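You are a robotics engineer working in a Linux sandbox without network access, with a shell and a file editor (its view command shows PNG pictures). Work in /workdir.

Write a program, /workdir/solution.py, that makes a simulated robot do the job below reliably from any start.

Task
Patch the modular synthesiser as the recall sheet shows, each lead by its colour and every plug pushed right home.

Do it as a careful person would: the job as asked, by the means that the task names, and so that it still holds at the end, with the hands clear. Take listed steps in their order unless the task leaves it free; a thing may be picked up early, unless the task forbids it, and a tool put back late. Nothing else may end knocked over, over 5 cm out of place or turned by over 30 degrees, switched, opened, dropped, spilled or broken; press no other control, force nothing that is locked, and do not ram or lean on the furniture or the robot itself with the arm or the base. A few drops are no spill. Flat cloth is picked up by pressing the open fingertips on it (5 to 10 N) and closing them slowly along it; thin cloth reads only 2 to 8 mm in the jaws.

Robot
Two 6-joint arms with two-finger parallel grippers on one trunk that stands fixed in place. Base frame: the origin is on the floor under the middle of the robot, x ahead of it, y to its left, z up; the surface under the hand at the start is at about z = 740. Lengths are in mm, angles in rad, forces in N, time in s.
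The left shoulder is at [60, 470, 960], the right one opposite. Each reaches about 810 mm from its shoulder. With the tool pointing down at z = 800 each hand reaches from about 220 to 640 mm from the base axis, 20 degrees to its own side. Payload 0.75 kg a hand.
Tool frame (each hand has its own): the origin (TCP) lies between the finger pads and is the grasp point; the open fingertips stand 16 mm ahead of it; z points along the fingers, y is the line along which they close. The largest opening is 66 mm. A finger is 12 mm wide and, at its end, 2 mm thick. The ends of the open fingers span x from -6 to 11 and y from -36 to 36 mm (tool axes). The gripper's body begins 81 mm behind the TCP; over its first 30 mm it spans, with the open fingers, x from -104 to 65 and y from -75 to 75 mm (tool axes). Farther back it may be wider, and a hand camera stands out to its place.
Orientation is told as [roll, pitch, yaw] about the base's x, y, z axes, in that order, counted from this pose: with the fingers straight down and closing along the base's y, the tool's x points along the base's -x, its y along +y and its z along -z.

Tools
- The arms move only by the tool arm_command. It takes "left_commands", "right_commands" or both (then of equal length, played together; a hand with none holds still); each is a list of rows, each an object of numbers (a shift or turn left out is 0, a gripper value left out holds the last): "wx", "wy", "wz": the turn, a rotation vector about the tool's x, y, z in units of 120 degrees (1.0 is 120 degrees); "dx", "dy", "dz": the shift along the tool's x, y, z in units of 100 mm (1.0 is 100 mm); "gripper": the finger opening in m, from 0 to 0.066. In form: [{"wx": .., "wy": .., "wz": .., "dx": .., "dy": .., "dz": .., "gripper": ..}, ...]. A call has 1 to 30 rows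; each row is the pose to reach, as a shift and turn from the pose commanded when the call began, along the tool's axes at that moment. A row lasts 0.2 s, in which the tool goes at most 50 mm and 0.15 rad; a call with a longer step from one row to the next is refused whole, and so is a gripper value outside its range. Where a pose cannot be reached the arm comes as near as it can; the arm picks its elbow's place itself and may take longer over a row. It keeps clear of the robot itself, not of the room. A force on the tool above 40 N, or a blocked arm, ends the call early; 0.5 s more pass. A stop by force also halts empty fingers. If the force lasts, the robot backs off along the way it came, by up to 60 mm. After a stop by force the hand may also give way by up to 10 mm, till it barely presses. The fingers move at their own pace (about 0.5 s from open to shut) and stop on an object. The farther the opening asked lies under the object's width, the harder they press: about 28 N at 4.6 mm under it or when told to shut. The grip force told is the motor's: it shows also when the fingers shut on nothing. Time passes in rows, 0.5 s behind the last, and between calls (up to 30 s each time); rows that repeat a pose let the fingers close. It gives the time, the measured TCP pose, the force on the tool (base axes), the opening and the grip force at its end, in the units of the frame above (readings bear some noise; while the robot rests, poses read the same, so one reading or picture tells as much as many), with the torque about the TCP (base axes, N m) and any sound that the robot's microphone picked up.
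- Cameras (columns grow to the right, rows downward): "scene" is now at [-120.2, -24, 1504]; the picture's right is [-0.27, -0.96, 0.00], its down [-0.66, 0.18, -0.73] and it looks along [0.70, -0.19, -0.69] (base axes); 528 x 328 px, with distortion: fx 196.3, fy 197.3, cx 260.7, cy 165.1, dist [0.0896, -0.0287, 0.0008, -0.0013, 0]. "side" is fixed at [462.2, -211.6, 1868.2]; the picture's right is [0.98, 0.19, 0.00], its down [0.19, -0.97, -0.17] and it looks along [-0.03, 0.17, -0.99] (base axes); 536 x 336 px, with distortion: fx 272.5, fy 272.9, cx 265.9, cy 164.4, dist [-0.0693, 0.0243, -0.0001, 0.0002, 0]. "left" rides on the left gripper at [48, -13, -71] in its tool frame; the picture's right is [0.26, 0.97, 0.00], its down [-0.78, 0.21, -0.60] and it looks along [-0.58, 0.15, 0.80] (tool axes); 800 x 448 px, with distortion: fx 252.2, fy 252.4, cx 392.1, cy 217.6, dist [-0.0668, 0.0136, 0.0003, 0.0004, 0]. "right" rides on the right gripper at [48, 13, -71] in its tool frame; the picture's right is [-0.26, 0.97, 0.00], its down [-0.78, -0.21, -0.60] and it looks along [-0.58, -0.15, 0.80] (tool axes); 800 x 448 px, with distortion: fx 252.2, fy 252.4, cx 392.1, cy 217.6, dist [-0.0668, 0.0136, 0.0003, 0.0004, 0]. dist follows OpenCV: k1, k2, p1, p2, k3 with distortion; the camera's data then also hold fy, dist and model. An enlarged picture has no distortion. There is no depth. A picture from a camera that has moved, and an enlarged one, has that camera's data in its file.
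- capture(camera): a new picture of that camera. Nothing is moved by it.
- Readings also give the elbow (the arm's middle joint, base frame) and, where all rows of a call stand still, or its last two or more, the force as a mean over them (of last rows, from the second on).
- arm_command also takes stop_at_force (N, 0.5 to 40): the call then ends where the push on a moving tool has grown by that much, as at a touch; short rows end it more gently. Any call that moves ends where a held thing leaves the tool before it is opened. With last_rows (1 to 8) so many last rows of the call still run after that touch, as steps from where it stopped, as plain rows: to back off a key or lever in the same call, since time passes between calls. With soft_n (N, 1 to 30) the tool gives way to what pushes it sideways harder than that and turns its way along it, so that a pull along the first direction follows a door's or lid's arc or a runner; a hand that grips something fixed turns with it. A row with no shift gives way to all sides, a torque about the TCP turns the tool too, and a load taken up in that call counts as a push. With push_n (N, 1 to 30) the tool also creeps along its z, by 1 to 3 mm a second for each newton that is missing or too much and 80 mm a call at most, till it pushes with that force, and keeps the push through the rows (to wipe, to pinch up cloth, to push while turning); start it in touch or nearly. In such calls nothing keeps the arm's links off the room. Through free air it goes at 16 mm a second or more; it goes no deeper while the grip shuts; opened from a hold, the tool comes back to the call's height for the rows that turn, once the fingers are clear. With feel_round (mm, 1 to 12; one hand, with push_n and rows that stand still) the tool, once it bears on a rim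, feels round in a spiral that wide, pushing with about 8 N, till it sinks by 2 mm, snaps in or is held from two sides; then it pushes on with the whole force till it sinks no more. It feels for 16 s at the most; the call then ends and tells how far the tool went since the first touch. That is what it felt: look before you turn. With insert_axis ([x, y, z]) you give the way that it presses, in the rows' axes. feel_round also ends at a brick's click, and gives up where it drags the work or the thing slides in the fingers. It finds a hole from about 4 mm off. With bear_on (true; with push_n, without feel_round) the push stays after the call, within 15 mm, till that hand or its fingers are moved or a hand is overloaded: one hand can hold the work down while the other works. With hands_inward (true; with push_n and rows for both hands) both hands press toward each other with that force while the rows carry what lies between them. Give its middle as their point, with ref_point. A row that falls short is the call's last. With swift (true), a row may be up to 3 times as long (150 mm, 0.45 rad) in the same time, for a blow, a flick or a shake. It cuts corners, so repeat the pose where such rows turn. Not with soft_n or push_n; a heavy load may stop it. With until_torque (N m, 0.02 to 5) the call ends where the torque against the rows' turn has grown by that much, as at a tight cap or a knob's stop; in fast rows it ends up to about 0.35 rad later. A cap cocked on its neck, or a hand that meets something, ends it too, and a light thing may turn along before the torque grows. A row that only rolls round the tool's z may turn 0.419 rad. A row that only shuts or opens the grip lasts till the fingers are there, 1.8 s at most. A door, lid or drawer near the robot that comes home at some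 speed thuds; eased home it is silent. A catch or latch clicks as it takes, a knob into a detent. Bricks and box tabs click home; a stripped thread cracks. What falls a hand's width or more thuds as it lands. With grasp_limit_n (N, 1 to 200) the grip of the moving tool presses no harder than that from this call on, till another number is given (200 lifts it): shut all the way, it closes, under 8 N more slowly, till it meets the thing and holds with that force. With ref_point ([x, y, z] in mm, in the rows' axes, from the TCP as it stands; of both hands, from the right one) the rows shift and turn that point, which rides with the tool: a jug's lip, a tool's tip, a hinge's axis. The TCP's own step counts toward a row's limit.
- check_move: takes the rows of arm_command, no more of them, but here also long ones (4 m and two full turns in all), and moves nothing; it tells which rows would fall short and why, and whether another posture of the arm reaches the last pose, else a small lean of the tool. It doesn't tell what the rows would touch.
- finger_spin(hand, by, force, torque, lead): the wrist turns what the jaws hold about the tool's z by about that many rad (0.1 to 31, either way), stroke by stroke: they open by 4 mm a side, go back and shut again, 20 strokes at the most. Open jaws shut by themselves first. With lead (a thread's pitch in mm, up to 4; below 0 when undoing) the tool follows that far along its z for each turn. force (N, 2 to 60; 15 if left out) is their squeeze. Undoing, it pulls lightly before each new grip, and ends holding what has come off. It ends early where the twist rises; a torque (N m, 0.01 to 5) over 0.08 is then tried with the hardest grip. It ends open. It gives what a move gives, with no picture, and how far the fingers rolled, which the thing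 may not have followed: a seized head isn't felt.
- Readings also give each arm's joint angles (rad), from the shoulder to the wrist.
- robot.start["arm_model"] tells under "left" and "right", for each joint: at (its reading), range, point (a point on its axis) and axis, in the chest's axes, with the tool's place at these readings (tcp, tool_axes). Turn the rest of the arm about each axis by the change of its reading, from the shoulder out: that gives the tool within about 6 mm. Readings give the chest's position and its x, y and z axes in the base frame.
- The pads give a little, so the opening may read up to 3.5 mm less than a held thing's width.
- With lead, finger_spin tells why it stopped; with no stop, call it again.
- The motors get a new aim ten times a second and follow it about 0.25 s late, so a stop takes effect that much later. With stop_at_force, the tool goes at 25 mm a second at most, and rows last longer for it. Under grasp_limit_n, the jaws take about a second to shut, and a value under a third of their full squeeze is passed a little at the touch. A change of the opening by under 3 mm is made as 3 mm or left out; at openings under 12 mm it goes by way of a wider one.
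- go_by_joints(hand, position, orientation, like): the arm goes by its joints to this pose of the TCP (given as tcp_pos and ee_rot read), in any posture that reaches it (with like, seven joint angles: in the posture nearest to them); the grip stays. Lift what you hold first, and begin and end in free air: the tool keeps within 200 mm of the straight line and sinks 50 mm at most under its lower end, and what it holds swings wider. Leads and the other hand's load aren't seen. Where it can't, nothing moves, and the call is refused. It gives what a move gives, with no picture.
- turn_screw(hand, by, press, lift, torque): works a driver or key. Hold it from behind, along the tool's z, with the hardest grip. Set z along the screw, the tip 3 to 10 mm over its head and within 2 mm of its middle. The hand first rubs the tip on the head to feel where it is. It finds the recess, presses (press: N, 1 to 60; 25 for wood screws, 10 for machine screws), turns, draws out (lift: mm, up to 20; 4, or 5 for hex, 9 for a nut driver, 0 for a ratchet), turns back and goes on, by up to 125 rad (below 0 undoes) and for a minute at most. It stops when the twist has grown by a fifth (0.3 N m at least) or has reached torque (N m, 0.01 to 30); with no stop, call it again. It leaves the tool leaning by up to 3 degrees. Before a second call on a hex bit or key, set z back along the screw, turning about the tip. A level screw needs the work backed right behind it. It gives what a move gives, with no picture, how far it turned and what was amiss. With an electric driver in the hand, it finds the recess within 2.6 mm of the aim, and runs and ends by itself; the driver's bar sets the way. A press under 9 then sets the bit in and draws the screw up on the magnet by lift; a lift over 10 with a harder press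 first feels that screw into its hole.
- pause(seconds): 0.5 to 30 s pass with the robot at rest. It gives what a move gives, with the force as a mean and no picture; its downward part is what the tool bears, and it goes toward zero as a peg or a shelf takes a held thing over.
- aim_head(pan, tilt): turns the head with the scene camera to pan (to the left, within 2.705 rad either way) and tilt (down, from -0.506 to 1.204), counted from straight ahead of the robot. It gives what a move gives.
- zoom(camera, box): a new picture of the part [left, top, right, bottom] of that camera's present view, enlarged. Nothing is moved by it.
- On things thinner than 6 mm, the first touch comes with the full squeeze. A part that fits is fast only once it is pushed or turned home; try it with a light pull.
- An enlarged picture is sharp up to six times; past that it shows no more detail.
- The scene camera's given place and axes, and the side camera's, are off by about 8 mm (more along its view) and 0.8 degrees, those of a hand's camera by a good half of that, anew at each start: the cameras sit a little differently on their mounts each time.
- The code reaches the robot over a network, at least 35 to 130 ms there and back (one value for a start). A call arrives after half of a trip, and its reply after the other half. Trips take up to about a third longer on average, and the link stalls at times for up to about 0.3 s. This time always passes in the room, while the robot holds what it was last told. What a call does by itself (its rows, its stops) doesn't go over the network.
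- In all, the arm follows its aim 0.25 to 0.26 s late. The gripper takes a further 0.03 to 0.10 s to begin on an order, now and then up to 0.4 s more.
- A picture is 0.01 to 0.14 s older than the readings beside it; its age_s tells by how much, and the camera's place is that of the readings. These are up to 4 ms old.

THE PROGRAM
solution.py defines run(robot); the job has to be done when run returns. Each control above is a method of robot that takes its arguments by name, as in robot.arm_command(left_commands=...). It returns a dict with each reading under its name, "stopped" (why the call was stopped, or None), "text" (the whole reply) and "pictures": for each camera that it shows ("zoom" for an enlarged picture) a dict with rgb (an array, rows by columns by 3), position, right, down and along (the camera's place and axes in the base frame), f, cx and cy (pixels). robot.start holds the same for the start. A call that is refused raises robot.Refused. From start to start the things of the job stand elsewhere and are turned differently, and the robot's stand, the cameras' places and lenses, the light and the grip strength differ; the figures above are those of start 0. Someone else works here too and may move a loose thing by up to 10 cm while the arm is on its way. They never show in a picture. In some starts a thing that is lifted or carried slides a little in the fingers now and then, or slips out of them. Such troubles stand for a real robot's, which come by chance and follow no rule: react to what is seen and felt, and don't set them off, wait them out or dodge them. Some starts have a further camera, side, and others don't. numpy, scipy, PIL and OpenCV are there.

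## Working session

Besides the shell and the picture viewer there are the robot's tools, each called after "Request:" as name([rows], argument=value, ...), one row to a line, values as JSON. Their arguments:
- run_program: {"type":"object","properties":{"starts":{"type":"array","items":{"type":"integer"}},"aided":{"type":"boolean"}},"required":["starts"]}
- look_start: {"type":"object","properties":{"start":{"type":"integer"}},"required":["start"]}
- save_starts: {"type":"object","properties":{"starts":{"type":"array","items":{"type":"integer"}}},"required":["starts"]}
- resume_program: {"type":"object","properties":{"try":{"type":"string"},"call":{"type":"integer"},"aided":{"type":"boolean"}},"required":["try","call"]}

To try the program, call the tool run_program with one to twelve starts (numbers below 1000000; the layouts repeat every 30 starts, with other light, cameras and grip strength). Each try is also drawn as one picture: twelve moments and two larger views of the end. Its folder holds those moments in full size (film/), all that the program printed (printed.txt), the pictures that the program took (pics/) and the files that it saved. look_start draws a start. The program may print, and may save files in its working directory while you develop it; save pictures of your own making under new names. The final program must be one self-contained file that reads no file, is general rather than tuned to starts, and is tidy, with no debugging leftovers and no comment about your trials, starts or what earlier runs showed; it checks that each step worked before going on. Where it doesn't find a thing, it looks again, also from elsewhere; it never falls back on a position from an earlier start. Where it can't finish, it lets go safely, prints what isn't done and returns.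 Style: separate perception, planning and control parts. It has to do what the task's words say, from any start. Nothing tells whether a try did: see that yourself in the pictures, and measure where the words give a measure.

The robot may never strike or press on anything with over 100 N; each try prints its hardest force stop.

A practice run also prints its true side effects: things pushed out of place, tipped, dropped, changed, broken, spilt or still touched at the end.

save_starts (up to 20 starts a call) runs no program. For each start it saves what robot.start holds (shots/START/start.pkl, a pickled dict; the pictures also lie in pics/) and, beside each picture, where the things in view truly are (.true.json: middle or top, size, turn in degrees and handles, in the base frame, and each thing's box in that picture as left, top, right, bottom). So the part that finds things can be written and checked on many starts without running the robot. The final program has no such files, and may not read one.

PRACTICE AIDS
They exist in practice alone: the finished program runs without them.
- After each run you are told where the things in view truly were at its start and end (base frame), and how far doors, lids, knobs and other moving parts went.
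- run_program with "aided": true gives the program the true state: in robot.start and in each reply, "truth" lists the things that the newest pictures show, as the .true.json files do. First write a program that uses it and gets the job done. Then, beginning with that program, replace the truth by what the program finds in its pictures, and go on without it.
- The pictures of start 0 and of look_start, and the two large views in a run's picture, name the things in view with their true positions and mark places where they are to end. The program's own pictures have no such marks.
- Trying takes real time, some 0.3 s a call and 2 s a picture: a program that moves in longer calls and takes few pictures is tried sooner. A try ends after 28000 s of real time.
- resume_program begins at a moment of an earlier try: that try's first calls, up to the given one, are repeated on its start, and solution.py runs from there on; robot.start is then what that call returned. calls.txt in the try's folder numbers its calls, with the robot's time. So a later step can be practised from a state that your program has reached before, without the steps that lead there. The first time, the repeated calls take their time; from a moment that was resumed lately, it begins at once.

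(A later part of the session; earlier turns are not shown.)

```bash
cd /workdir; cat src/k_room.py src/l_plan.py
```

```text
# --------------------------------------------------------------------------------------------------
# Planning: what the arms must keep clear of (a body is a set of balls: x, y, z, radius)
# --------------------------------------------------------------------------------------------------

FINGER_BALLS = np.array([(3.0, 1.0, 12.5, 3.0), (4.5, 2.5, 3.0, 4.0), (7.0, 5.0, -9.0, 6.0), (11.0, 8.0, -24.0, 9.0),
                         (16.0, 12.0, -42.0, 12.0), (16.0, 14.0, -62.0, 14.0)])
BODY_BALLS = np.array([(x, y, -96.0, 16.0) for x in (-12.0, 12.0) for y in (-60.0, -30.0, 0.0, 30.0, 60.0)]
                      + [(-82.0, y, -120.0, 28.0) for y in (-8.0, 8.0)]
                      + [(-45.0, 0.0, -122.0, 20.0), (0.0, 0.0, -130.0, 36.0), (0.0, 0.0, -170.0, 36.0)])
FINGER_END, FINGERS = 8, 24  # so many of a hand's first balls make up the ends of its fingers, and the whole fingers
NO_BALLS = np.zeros((0, 4))
FAR = 5000.0
CASE_LOW, CASE_HIGH = np.array([-70.0, -181.0, -FAR]), np.array([108.0, 181.0, 0.0])  # in the panel frame
CABLE_GIVE = 10.0  # a cable may be brushed so far aside


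@functools.lru_cache(maxsize=None)
def hand_balls(sign, gap):
    """The gripper in its tool frame, fingertips first."""
    fingers = [ball * [x, y, 1, 1] + [0, y * gap / 2, 0, 0] for ball in FINGER_BALLS for x in (-1, 1) for y in (-1, 1)]
    return np.vstack([fingers, BODY_BALLS, [(52.0, 13.0 * sign, -88.0, 18.0)]])


def moved_balls(matrix, balls):
    return np.c_[apply(matrix, balls[:, :3]), balls[:, 3]]


def rod(start, end, radius, count):
    return np.c_[np.linspace(start, end, count), np.full(count, radius)]


def plug_balls(plug, first=3.0, last=PLUG_LENGTH):
    along = np.arange(first, last, 7.0)
    return np.c_[plug.at(along), np.interp(along, *PROFILE.T)]


def cable_balls(first, second):
    """Roughly how the cable arches between two plugs."""
    share = np.linspace(0.0, 1.0, 24)[:, None]
    blends = np.c_[(1 - share) ** 3, 3 * share * (1 - share) ** 2, 3 * share ** 2 * (1 - share), share ** 3]
    for reach in np.arange(40.0, 240.0, 20.0):
        curve = blends @ np.r_[first.at(PLUG_LENGTH + np.array([0, reach])), second.at(PLUG_LENGTH + np.array([reach, 0]))]
        if distance(curve[1:], curve[:-1]).sum() > CABLE_LENGTH - 15.0:
            break
    return np.c_[curve, np.full(len(curve), 3.0)]


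def dangling_balls(held):
    """How a lead's cable and other plug hang from a held plug."""
    out, lengths = heading(math.atan2(held.axis[1], held.axis[0])), np.linspace(0.0, CABLE_LENGTH + PLUG_LENGTH, 30)
    slopes = 4 * np.arctan(math.tan(angle_between(held.axis, -UP) / 4) * np.exp(-(lengths[1:] - lengths[1] / 2) / CABLE_BEND))
    curve = held.at(PLUG_LENGTH) + np.cumsum(np.outer(np.sin(slopes), out) - np.outer(np.cos(slopes), UP), axis=0) * lengths[1]
    return np.c_[curve, np.full(len(curve), 3.0)]


def hanging_plug(held):
    return Plug(dangling_balls(held)[-1, :3], UP)


def arm_balls(model, joints, gap, load=NO_BALLS):
    """An arm from its fingertips to its elbow, with what it holds (given in the tool frame)."""
    elbow, wrist, tool = model.chain(joints + model.offsets)
    hand = moved_balls(tool, np.vstack([hand_balls(model.sign, round(gap)), load]))
    return moved_balls(model.base, np.vstack([hand, rod(wrist, elbow, 38.0, 7)]))


def apart(balls, others):
    """The least gap between two bodies."""
    return (cdist(balls[:, :3], others[:, :3]) - balls[:, 3:] - others[:, 3]).min() if len(others) else np.inf


class Block:
    def __init__(self, low, high, frame=np.eye(4)):
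        self.middle, self.half = np.add(low, high) / 2, np.subtract(high, low) / 2
        self.into = inverse(frame)

    def gap(self, balls):
        beyond = np.abs(apply(self.into, balls[:, :3]) - self.middle) - self.half
        return (np.linalg.norm(np.maximum(beyond, 0), axis=1) + np.minimum(beyond.max(axis=1), 0) - balls[:, 3]).min()


class Room:
    """The furniture, and what is known so far of the things on the desk."""

    def __init__(self):
        self.panel = self.sheet = None
        self.seated, self.plugs, self.cables = {}, NO_BALLS, NO_BALLS
        self.blocks = {"stand": Block((-FAR, -FAR, 0), (200, FAR, 835)),
                       "wall": Block((-FAR, -FAR, 0), (FAR, -690, FAR)),
                       "partition": Block((900, -FAR, 0), (FAR, FAR, FAR)),
                       "synthesiser": Block((0, -400, 0), (FAR, 400, 830)),
                       "sheet": Block((540, -400, 0), (FAR, 400, 1000))}

    def set_panel(self, panel):
        self.panel = panel
        self.blocks["synthesiser"] = Block(CASE_LOW, CASE_HIGH, panel)
        self.blocks["knobs"] = Block((72, -155, -FAR), (98, 155, 22), panel)
        self.set_seated(None, None)

    def set_sheet(self, sheet):
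        """The sheet's face, and the prop behind it."""
        height, width = SHEET_HALF_SIZE
        self.sheet = sheet
        self.blocks["sheet"] = Block((-height, -width, -200.0), (height, width, 2.0), sheet)

    def jack(self, number):
        return apply(self.panel, JACKS[number])

    def runs_under_case(self, plug):
        """Whether the cable of a plug on the desk heads in under the synthesiser."""
        spots = apply(inverse(self.panel), plug.at(PLUG_LENGTH + np.arange(0.0, 150.0, 10.0)))
        return np.all((spots > CASE_LOW + 6.0) & (spots < CASE_HIGH - 6.0), axis=1).any()

    def foot_of_case(self, plug):
        """The point at the foot of the synthesiser that a plug's cable heads for."""
        spots = apply(inverse(self.panel), plug.at(PLUG_LENGTH + np.arange(0.0, 300.0, 5.0)))
        nearest = np.clip(spots, CASE_LOW, CASE_HIGH)
        return np.r_[apply(self.panel, nearest[np.argmin(distance(spots[:, :2], nearest[:, :2]))])[:2], TABLE_Z + 5.0]

    def plug_in(self, jack):
        return Plug(self.jack(jack) - PIN_LENGTH * UP, UP)

    def seated_balls(self, jacks):
        """The plugs in these jacks, with the stiff start of their cables."""
        return np.vstack([NO_BALLS] + [plug_balls(self.plug_in(jack), 36.0, 100.0) for jack in jacks])

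    def jacks_of(self, colour):
        return [jack for jack in self.seated if self.seated[jack] == colour]

    def set_seated(self, jack, colour):
        """Notes which lead sits in a jack; None for an empty one."""
        self.seated = {number: lead for number, lead in {**self.seated, jack: colour}.items() if lead}
        self.plugs = self.seated_balls(self.seated)
        self.cables = np.vstack([NO_BALLS] + [cable_balls(*map(self.plug_in, self.jacks_of(lead)))
                                              for lead in COLOURS if len(self.jacks_of(lead)) == 2])

    def clearance(self, balls, skip=()):
        gaps = [block.gap(balls) for name, block in self.blocks.items() if name not in skip]
        if "desk" not in skip:
            gaps.append((balls[:, 2] - balls[:, 3]).min() - TABLE_Z)
        if "plugs" not in skip:
            gaps += [apart(balls, self.plugs), max(apart(balls, self.cables), -5.0) + CABLE_GIVE]
        return min(gaps)


def find_route(start, goal, clearance, valid, rng, wanted=30.0, tries=200):
    """Postures from start to goal (joint vectors of one or both arms) that keep clear, or None."""
    def spread(corners):
        legs = [np.linspace(a, b, int(np.abs(b - a).max() / 0.05) + 2)[1:] for a, b in zip(corners, corners[1:])]
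        return np.vstack(legs)

    def rate(vias):
        path = spread([start, *vias, goal])
        gaps = np.array([clearance(joints) for joints in path])
        due = np.minimum(np.minimum(ends[0] + 150 * distance(path, start), ends[1] + 150 * distance(path, goal)), wanted)
        lack = np.maximum(due - gaps, 0.0)
        unsafe = np.any(gaps < np.minimum(ends[0] - 2.0 + 20 * distance(path, start), 4.0))
        return distance(path[1:], path[:-1]).sum() + np.sum((lack / 15.0) ** 2) + 5.0 * unsafe, lack.max(), unsafe, path

    ends = clearance(start), clearance(goal)
    if ends[1] < 4.0:
        return None
    vias = np.linspace(start, goal, 4)[1:3]
    best = rate(vias)
    for _ in range(tries):
        if best[1] < 0.3 * wanted and not best[2]:
            break
        shifts = rng.normal(size=(1, len(start))) * rng.choice([0.08, 0.2, 0.45]) * (rng.random(len(start)) < 0.5)
        other = vias + shifts * [[[1], [0]], [[0], [1]], [[1], [1]]][rng.integers(3)]
        if all(map(valid, other)) and (rating := rate(other))[0] < best[0]:
            vias, best = other, rating
    return None if best[2] else best[3]


# --------------------------------------------------------------------------------------------------
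# Planning: where to look from
# --------------------------------------------------------------------------------------------------

SIGHT = unit([-0.17, 0.0, 1.0])  # the middle of what the fingers leave free of a hand camera's view, in tool axes


def bearing(model, point):
    """The azimuth of a point from the arm's shoulder."""
    return math.atan2(point[1] - model.shoulder[1], point[0] - model.shoulder[0])


def in_sight(model, tool, points):
    """Which points the hand's camera shows, clear of the fingers."""
    rays = apply(inverse(tool), points) - model.mount[:3, 3]
    pixels = model.lens.project(points, tool @ model.mount)
    return (rays[..., 0] > -0.46 * rays[..., 2]) & np.all((pixels > 12) & (pixels < model.lens.size - 12), axis=-1)


def outlooks(model, target, azimuths, tilts, rolls, reaches):
    """Postures that look at the target, by the tool's azimuth, tilt and roll (degrees) and the camera's distance."""
    for azimuth, tilt, roll, reach in itertools.product(azimuths, tilts, rolls, reaches):
        axes = tool_axes(*deg([azimuth, tilt, roll]))
        joints = model.posture(pose(axes, target - axes @ (SIGHT * reach + model.mount[:3, 3])), 0.15)
        if joints is not None:
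            yield joints


def diverse(postures, count, start):
    """Some of the postures that differ much from each other, in an order that is short to travel."""
    postures = np.array(postures)
    weights, chosen, tour = np.array([3.0, 2.0, 2.0, 1.0, 1.5, 0.7]), [], [start]
    for _ in range(min(count, len(postures))):
        known = np.array(chosen or [postures.mean(axis=0)])
        chosen.append(postures[np.argmax(cdist(postures * weights, known * weights).min(axis=1))])
    while chosen:
        tour.append(chosen.pop(int(np.argmin(np.abs(np.array(chosen) - tour[-1]).max(axis=1)))))
    return tour[1:]


# --------------------------------------------------------------------------------------------------
# Planning: grips, and the way into a jack
# --------------------------------------------------------------------------------------------------

def gripped(along, slant, depth=5.0):
    """A plug in the tool frame: held so far from its tip, and pointing so many degrees off the fingers."""
    axis = -np.array([math.sin(deg(slant)), 0.0, math.cos(deg(slant))])
    return Plug(depth * UP - along * axis, axis)


PIN_SPOT, BARREL_SPOT = 14.0, 49.0
PUSH_GRIP = gripped(BARREL_SPOT, 51.0)  # slanted, so that the hand stays above the panel while the plug is upright
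OVER_JACK = 95.0


def tools_round(held, plug, step=10):
    """The tool poses, all round a plug's axis, that bring a plug in the tool frame onto it."""
    outer, inner = basis(plug.axis), basis(held.axis).T
    for spin in range(0, 360, step):
        axes = outer @ turn_z(deg(spin)) @ inner
        yield pose(axes, plug.tip - axes @ held.tip)


def realigned(tool, held, plug):
    """The pose nearest to this one that brings a plug in the tool frame onto another."""
    axes = turn_onto(tool[:3, :3] @ held.axis, plug.axis) @ tool[:3, :3]
    return pose(axes, plug.tip - axes @ held.tip)


def backed(tool, length):
    return shifted(tool, -length * tool[:3, 2])


def withdrawn(home):
    """Where a hand waits clear of the plug that it has seated."""
    return shifted(backed(home, 45.0), 100.0 * UP)


def strain(model, joints):
    """How awkward a posture is: about 0 with room to all sides, 1 or more near a limit."""
    return (3.0 * max(0.45 - model.margin(joints), 0.0)) ** 2 + 0.06 * (joints[3] ** 2 + (joints[3] + joints[5]) ** 2)


def entries(model, room, jack, held=PUSH_GRIP):
    """The tool poses from which this arm can seat a plug in a jack, each with its strain and its body."""
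    for tool in tools_round(held, room.plug_in(jack), 4):
        postures = [model.posture(stop) for stop in (tool, shifted(tool, (PIN_LENGTH + OVER_JACK) * UP),
                                                     shifted(tool, 50.0 * UP), withdrawn(tool), backed(tool, 50.0))]
        if all(joints is not None for joints in postures) and np.abs(np.diff(postures, axis=0)).max() < 1.0:
            balls = arm_balls(model, postures[0], 24.0)
            if room.clearance(balls[FINGER_END:], ("plugs",)) > 2.0:
                yield tool, max(strain(model, joints) for joints in postures), balls


def crowding(gap):
    return (np.maximum(14.0 - gap, 0.0) / 7.0) ** 2


def brushing(gap):
    return (np.clip(20.0 - gap, 0.0, 40.0) / 25.0) ** 2


def slack(first, second):
    """How much cable is to spare between two plugs, once it has room to bend."""
    return CABLE_LENGTH - 60.0 - distance(first.at(PLUG_LENGTH + 30.0), second.at(PLUG_LENGTH + 30.0))


def snare(tool, plug, other):
    """How far a cable is from lying straight ahead of the hand that holds its plug; a loose one may loop round the hand."""
    ahead, way = unit(tool[:3, 2] - plug.axis * (plug.axis @ tool[:3, 2])), other.at(PLUG_LENGTH) - plug.at(PLUG_LENGTH)
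    return max(-way @ ahead - 0.4 * abs(way @ tool[:3, 1]), 0.0) + max(CABLE_LENGTH - 130.0 - np.linalg.norm(way), 0.0)


def carries(model, held, plug, step=15):
    """The postures that bring a plug in the tool frame onto another, each with its tool pose."""
    for tool in tools_round(held, plug, step):
        if (joints := model.posture(tool, 0.12)) is not None:
            yield joints, tool


def cheapest(options, further_cost, limit=400):
    """The best of some (cost, ...) tuples, given a further cost that takes longer to work out."""
    best, least = None, np.inf
    for option in sorted(options, key=lambda option: option[0])[:limit]:
        if option[0] >= least:
            break
        if (cost := option[0] + further_cost(*option[1:])) < least:
            best, least = option[1:], cost
    note(f"chose at {least:.2f}")
    return best


def squeeze(gap, least, wanted):
    """The cost of a gap: nothing if it is as wide as wanted, and too much under the least."""
    return np.inf if gap < least else 2.0 * (max(wanted - gap, 0.0) / (wanted - least)) ** 2


def grip_slant(held):
    return np.degrees(math.atan2(-held.axis[0], -held.axis[2]))


def by_pin(held):
    return grip_spot(held) < PIN_LENGTH


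def grip_is(held, grip):
    """Whether a plug sits in the fingers about as meant."""
    spot = grip_spot(held)
    return abs(grip_slant(held) - grip_slant(grip)) < 9.0 and abs(spot - grip_spot(grip)) < 7.0 and -6.0 < held.at(spot)[2] < 13.0


def fit_to_push(held):
    return grip_is(held, PUSH_GRIP)


def clutter(marks, colour, plug, spot):
    """How much of any cable or other plug lies where the fingers would close on this spot of a plug, from 0 to 1."""
    count = 0
    for lead, points in marks.items():
        along, across = (points - plug.at(spot)) @ plug.axis, np.abs((points - plug.tip) @ unit(np.cross(UP, plug.axis)))
        count += np.sum((np.abs(along) < 13.0) & (across < 17.0) & (across > (10.5 if lead == colour else 5.0)))
    return ramp(count, 2.0, 14.0)


def next_probe(misses, view_line):
    """Where a hole is likeliest, from its seen place, after the pin has met the rim at some offsets."""
    steps = np.arange(-6.0, 6.1, 0.25)
    grid = np.stack(np.meshgrid(steps, steps, indexing="ij"), axis=-1)
    belief = np.exp(-0.5 * ((grid @ view_line / 1.8) ** 2 + (grid @ [-view_line[1], view_line[0]] / 0.9) ** 2))
    for miss in misses:
        belief *= 0.03 + ramp(distance(grid, miss), 0.8, 2.2)
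    return np.r_[grid.reshape(-1, 2)[np.argmax(ndimage.gaussian_filter(belief, 3.0))], 0.0]


# --------------------------------------------------------------------------------------------------
# Planning: the order of the leads, and which arm seats which plug
# --------------------------------------------------------------------------------------------------

class Planner:
    """Weighs every order by how awkward the arms' postures are, and how near they pass what is already seated."""

    PASSING = (0.0, 0.25, 0.6)  # by the number of plugs seated by the arm that picks the lead up

    def __init__(self, models, room, patch, failures):
        self.patch, self.ways, self.failures = patch, {}, failures
        jacks = list(itertools.chain(*patch.values()))
        plugs = {jack: room.seated_balls([jack]) for jack in jacks}
        cables = {colour: cable_balls(*map(room.plug_in, pair)) for colour, pair in patch.items()}
        for model, jack in itertools.product(models, jacks):
            if ways := list(entries(model, room, jack)):
                costs = {name: cost(np.array([apart(body, balls) for _, _, body in ways]))
                         for things, cost in ((plugs, crowding), (cables, brushing)) for name, balls in things.items()}
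                self.ways[model.side, jack] = np.array([way[1] for way in ways]), costs

    def entry_cost(self, side, jack, seated):
        if (side, jack) not in self.ways:
            return 1000.0
        strains, costs = self.ways[side, jack]
        cables = sum(costs[colour] for colour, pair in self.patch.items() if seated.issuperset(pair))
        plugs = np.max([0 * strains] + [costs[other] for other in seated], axis=0)
        return (strains + plugs + cables).min() + 0.5 * len(self.failures[side, jack])

    def lead_plan(self, colour, seated, picker, pushers=()):
        """The cost and the steps (side, jack) that finish one lead; some of its plugs' pushers may be settled."""
        plans = []
        for jacks in itertools.permutations(set(self.patch[colour]) - seated):
            for sides in itertools.product(SIDES, repeat=len(jacks)):
                if not collections.Counter(pushers) - collections.Counter(sides):
                    cost = sum(self.entry_cost(side, jack, seated | set(jacks[:number]))
                               for number, (side, jack) in enumerate(zip(sides, jacks)))
                    plans.append((cost + self.PASSING[sides.count(picker)], list(zip(sides, jacks))))
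        return min(plans)

    def next_lead(self, seated, pickers, delays):
        """The lead to go on with; pickers tells the open leads' sides, delays the cost of taking one of them now."""
        def cost_from(colour, seated, rest):
            return self.lead_plan(colour, seated, pickers[colour])[0] + least(seated.union(self.patch[colour]), rest - {colour})

        @functools.lru_cache(maxsize=None)
        def least(seated, rest):
            return min((cost_from(colour, seated, rest) for colour in rest), default=0.0)

        return min(pickers, key=lambda colour: cost_from(colour, frozenset(seated), frozenset(pickers)) + delays[colour])
```

```bash
cd /workdir; cat dev/dbg.py dev/res.py dev/sh.py dev/snap.py dev/load.py; ls runs/043_start68 runs/043_start68/film | head -60
```

```text
import pickle, sys, traceback
np.set_printoptions(precision=1,suppress=True,linewidth=200)
LOG=[]; JOB=[None]; DEPTH=[0]
def now(): return JOB[0].rig.reply['t'] if JOB[0] else 0
def note(*a): print('  '*DEPTH[0]+' '.join(map(str,a)))
def _wrap(cls,name):
    f=getattr(cls,name)
    def g(self,*a,**k):
        JOB[0]=self; d=[x.side if isinstance(x,Hand) else x for x in a if isinstance(x,(Hand,str,int))]
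        note(f'>{name}',self.lead,*d,f't={now():.0f} c={NC[0]}'); DEPTH[0]+=1
        try: return f(self,*a,**k)
        finally: DEPTH[0]-=1
    setattr(cls,name,g)
for _n in 'prepare take_stock pick drag_free lift hang take hand_over insert patch_lead unplug lay_down reseat inspect recover'.split():
    if hasattr(Patcher,_n): _wrap(Patcher,_n)
NC=[0]; CALLS=[]; _call=Rig.call
def _c(self,name,**k):
    NC[0]+=1; before={h.side:(h.aim,h.joints) for h in self.hands.values()}; r=_call(self,name,**k); CALLS.append((NC[0],name,k,r['text'],before))
    for l in r['text'].split('\n'):
        if 'heard' in l and 'snap' not in l: note('HEARD',l)
        if 'out of reach' in l: note('STOPPED',NC[0],l[:5],l[l.find('(row'):][:120])
    if r.get('stopped'): note('STOPPED',r['stopped'][:90])
    return r
Rig.call=_c
_look=Rig.look
def _l(self,hand,*a,**k):
    v=_look(self,hand,*a,**k); v.n=len(LOG); fr=sys._getframe(1)
    LOG.append(dict(tag=fr.f_code.co_name,up=fr.f_back.f_code.co_name,t=now(),side=hand.side,tint=hand.tint,view={a:b for a,b in v.__dict__.items() if a!='rgb'},tool=hand.pose,truth=self.reply.get('truth'))); return v
Rig.look=_l
_find=find_plug
def find_plug(view,colour,guess,doubt):
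    p,s=_find(view,colour,guess,doubt); LOG[view.n].update(colour=colour,guess=(guess.tip,guess.axis),doubt=doubt,plug=(p.tip,p.axis),share=s)
    if LOG[view.n]['tag']!='check_grip': note(f'fit#{view.n} {s:.2f}',p.at(45.)-guess.at(45.),f'{np.degrees(angle_between(p.axis,guess.axis)):.1f}')
    return p,s
def stash(w): pickle.dump(dict(P=w.room.panel,S=w.room.sheet,patch=w.patch,err={h.side:h.model.errors for h in w.hands},tm={h.side:h.model.told_mount for h in w.hands},tint={h.side:h.tint for h in w.hands}),open('cal.pkl','wb'))
def snapshot(w,tag):
    for cam in ('side','scene'):
        try: v=View(next(iter(w.rig.robot.capture(camera=cam)['pictures'].values())))
        except Exception: continue
        p=np.r_[w.room.panel[:2,3],900.]; c=v.project(p); half=v.size*min(300*v.scale_at(p)/v.size[1],1)/2*1.5; half=np.minimum(half,v.size/2); c=np.clip(c,half,v.size-half)
        z=View(next(iter(w.rig.robot.zoom(camera=cam,box=[int(a) for a in np.r_[c-half,c+half]])['pictures'].values()))); NC[0]+=2
        LOG.append(dict(tag='snap',what=tag,t=now(),cam=cam,view={a:b for a,b in z.__dict__.items() if a!='rgb'},tint=1.0))
import base64, zlib
STATES={}
def _enc(o):
    if isinstance(o,np.random.Generator): return o
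    if type(o).__name__ in ('Patcher','Rig','Hand','ArmModel','View','Room','Block','Stock','Plug','PanelFace'):
        return ('@',type(o).__name__,{k:_enc(v) for k,v in o.__dict__.items() if k not in ('robot','reply','rgb','planner','picker') and not (k=='hands' and isinstance(v,list))})
    if type(o) is dict: return {k:_enc(v) for k,v in o.items()}
    if type(o) is list: return [_enc(v) for v in o]
    return o
def _dec(o):
    if type(o) is tuple and len(o)==3 and isinstance(o[0],str) and o[0]=='@':
        x=object.__new__(globals()[o[1]]); x.__dict__.update({k:_dec(v) for k,v in o[2].items()}); return x
    if type(o) is dict: return {k:_dec(v) for k,v in o.items()}
    if type(o) is list: return [_dec(v) for v in o]
    return o
def keep(w,tag): STATES[NC[0],tag]=zlib.compress(pickle.dumps((_enc(w),w.picker and w.picker.side,NC[0],tag,w.rig.reply['t'])),1)
SETBACKS=[0]; MOST=[10]; _print=print
def print(*a,**k):
    SETBACKS[0]+=a[:1]==('setback:',); _print(*a,**k)
def _keeper(name):
    f=getattr(Patcher,name)
    def g(self,*a,**k):
        keep(self,name)
        if SETBACKS[0]>MOST[0]: raise RuntimeError('too many setbacks')
        return f(self,*a,**k)
    setattr(Patcher,name,g)
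for _n in ('advance','choose_lead','inspect'): _keeper(_n)
RESUME=None
def restore(robot):
    e,picker,NC[0],tag,t=pickle.loads(zlib.decompress(base64.b64decode(RESUME))); w=_dec(e)
    w.rig.robot=robot; w.rig.reply=dict(t=t,stopped=None); w.hands=list(w.rig.hands.values()); w.picker=w.rig.hands.get(picker); JOB[0]=w
    for k,v in DEFAULTS().items(): w.__dict__.setdefault(k,v)
    w.replan(); return w,tag
def DEFAULTS(): return dict(freed=set(),tugs=collections.Counter())
def job(w,tag):
    if tag=='advance': w.patch_lead()
    w.work(); w.free_hands(); print('END',now(),w.undone())
def run(robot):
    w,tag=restore(robot) if RESUME else (Patcher(robot),None); JOB[0]=w; t0=time.time()
    try: job(w,tag)
    except Exception as e:
        print('FAILED',now(),repr(e),[f'{f.name}:{f.lineno}' for f in traceback.extract_tb(e.__traceback__) if f.name!='g'][-6:])
    finally:
        if w.room.sheet is not None: stash(w); snapshot(w,'end')
        pickle.dump(STATES,open('states.pkl','wb'))
        pickle.dump(LOG,open('log.pkl','wb')); pickle.dump(CALLS,open('calls.pkl','wb')); print(' '*2400+'\n'+f'seated {len(w.room.seated)} t {now()} real {time.time()-t0:.0f}')
# usage: res.py run.start [call [exNN]] : lists the kept states, or builds a solution.py that goes on from one
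import sys,pickle,base64,glob,os
a=sys.argv[1].split('.'); d=sorted(glob.glob(f'/workdir/runs/{int(a[0]):03d}_start{a[1] if len(a)>1 else "*"}'))[0]; S=pickle.load(open(d+'/states.pkl','rb'))
if len(sys.argv)<3: print(' '.join(f'{c}{t[0]}' for c,t in S)); sys.exit()
k=[k for k in S if k[0]==int(sys.argv[2])][-1]; os.system('/workdir/dev/mk.sh '+(sys.argv[3] if len(sys.argv)>3 else ''))
open('/workdir/solution.py','a').write('\nRESUME=%r\n'%base64.b64encode(S[k]).decode()); print(os.path.basename(d),k,len(S[k]))
import sys; exec(open('/workdir/dev/load.py').read())
sys.path.insert(0,'/workdir'); from dev.mont import mont
ims=[]
for a in sys.argv[3:]:
    r,ns=a.split(':'); L=logged(r)
    for n in ns.split(','):
        l=L[int(n)]; v=asview(l); im=np.clip(np.sqrt(v.rgb/255)*270,0,255).astype(np.uint8).copy()
        if 'plug' in l: drawplug(v,Plug(*l['plug']),im,(255,0,255))
        cv2.putText(im,f"{r}#{n} {l['tag']} {l.get('share',0):.2f}",(5,28),0,0.9,(255,255,0),2); ims.append(im[...,::-1].copy())
mont(ims,'/workdir/tmp/m.png',int(sys.argv[1]),int(sys.argv[2]))
# snapshots: run.start nth-snapshot-list
exec(open("/workdir/dev/load.py").read())
sys.path.insert(0,'/workdir'); from dev.mont import mont
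ims=[]
for a in sys.argv[3:]:
    r,ts=a.split(':'); L=[l for l in logged(r) if l['tag']=='snap']
    for t in ts.split(','):
        cam='side' if t.endswith('s') else 'scene'; t=float(t.rstrip('s')); l=min([l for l in L if l['cam']==cam] or L,key=lambda l:abs(l['t']-t))
        im=cv2.imread(l['file']); im=(np.sqrt(im/255.)*265).clip(0,255).astype(np.uint8) if im.mean()<70 else im
        cv2.putText(im,f"{r} {l['what']} {l['t']:.0f}",(5,20),0,0.6,(0,255,255),2); ims.append(im)
mont(ims,'/workdir/tmp/m.png',int(sys.argv[1]),int(sys.argv[2]))
note=lambda *a:None
import glob, pickle, sys, time, json
for _f in sorted(glob.glob('/workdir/src/*.py')): exec(compile(open(_f).read(),_f,'exec'))
np.set_printoptions(precision=2,suppress=True,linewidth=200)
def start(i): return pickle.load(open(f'/workdir/shots/{i}/start.pkl','rb'))
def rundir(n):
    a=str(n).split('.'); return sorted(glob.glob(f'/workdir/runs/{int(a[0]):03d}_start{a[1] if len(a)>1 else "*"}'))[0]
def pic(f):
    d=json.load(open(f[:-4]+'.json')); d['rgb']=cv2.imread(f)[...,::-1]; return View(d)
def pics(n,pat='*'): return sorted(glob.glob(rundir(n)+f'/pics/{pat}.png'),key=lambda f:int(f.split('/')[-1].split('_')[0]))
def save(name,im): cv2.imwrite('/workdir/tmp/'+name,np.clip(im,0,255).astype(np.uint8)[...,::-1] if im.ndim==3 else np.clip(im,0,255).astype(np.uint8))
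def logged(n):
    L=pickle.load(open(rundir(n)+'/log.pkl','rb')); fs=pics(n); J=[json.load(open(f[:-4]+'.json')) for f in fs]; k=0
    for l in L:
        for j in range(k,len(J)):
            if distance(J[j]['position'],l['view']['told'][:3,3])<0.2 and abs(J[j]['f']-l['view']['focal'][0])<0.2: l['file']=fs[j]; k=j+1; break
    return L
def asview(l):
    v=View.__new__(View); v.__dict__.update(l['view']); v.rgb=np.ascontiguousarray(cv2.imread(l['file'])[...,::-1].astype(np.float32)/l['tint'],np.float32); return v
def drawplug(v,plug,im=None,col=(0,255,0)):
    im=np.clip(v.rgb*1.3,0,255).astype(np.uint8).copy() if im is None else im
    for u in v.project(plug_outline(plug,v.eye)[0]):
        if np.all(np.abs(u)<5000): cv2.circle(im,(int(round(u[0]*8)),int(round(u[1]*8))),10,col,-1,cv2.LINE_AA,3)
    return im
def unwarp(v,plug,res=8):
    c=plug.at(40.); side=unit(np.cross(plug.axis,c-v.eye)); F=pose(np.c_[side,plug.axis,np.cross(side,plug.axis)],plug.tip)
    return v.flatten(v.rgb,F,np.arange(-10,10,1/res),np.arange(-5,85,1/res))
runs/043_start68:
cal.pkl
calls.pkl
calls.txt
film
film.png
log.pkl
pics
printed.txt
solution.py
states.pkl

runs/043_start68/film:
00_0s.png
01_61s.png
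02_115s.png
03_193s.png
04_273s.png
05_397s.png
06_643s.png
07_792s.png
08_879s.png
09_1041s.png
10_1221s.png
11_1255s.png
```

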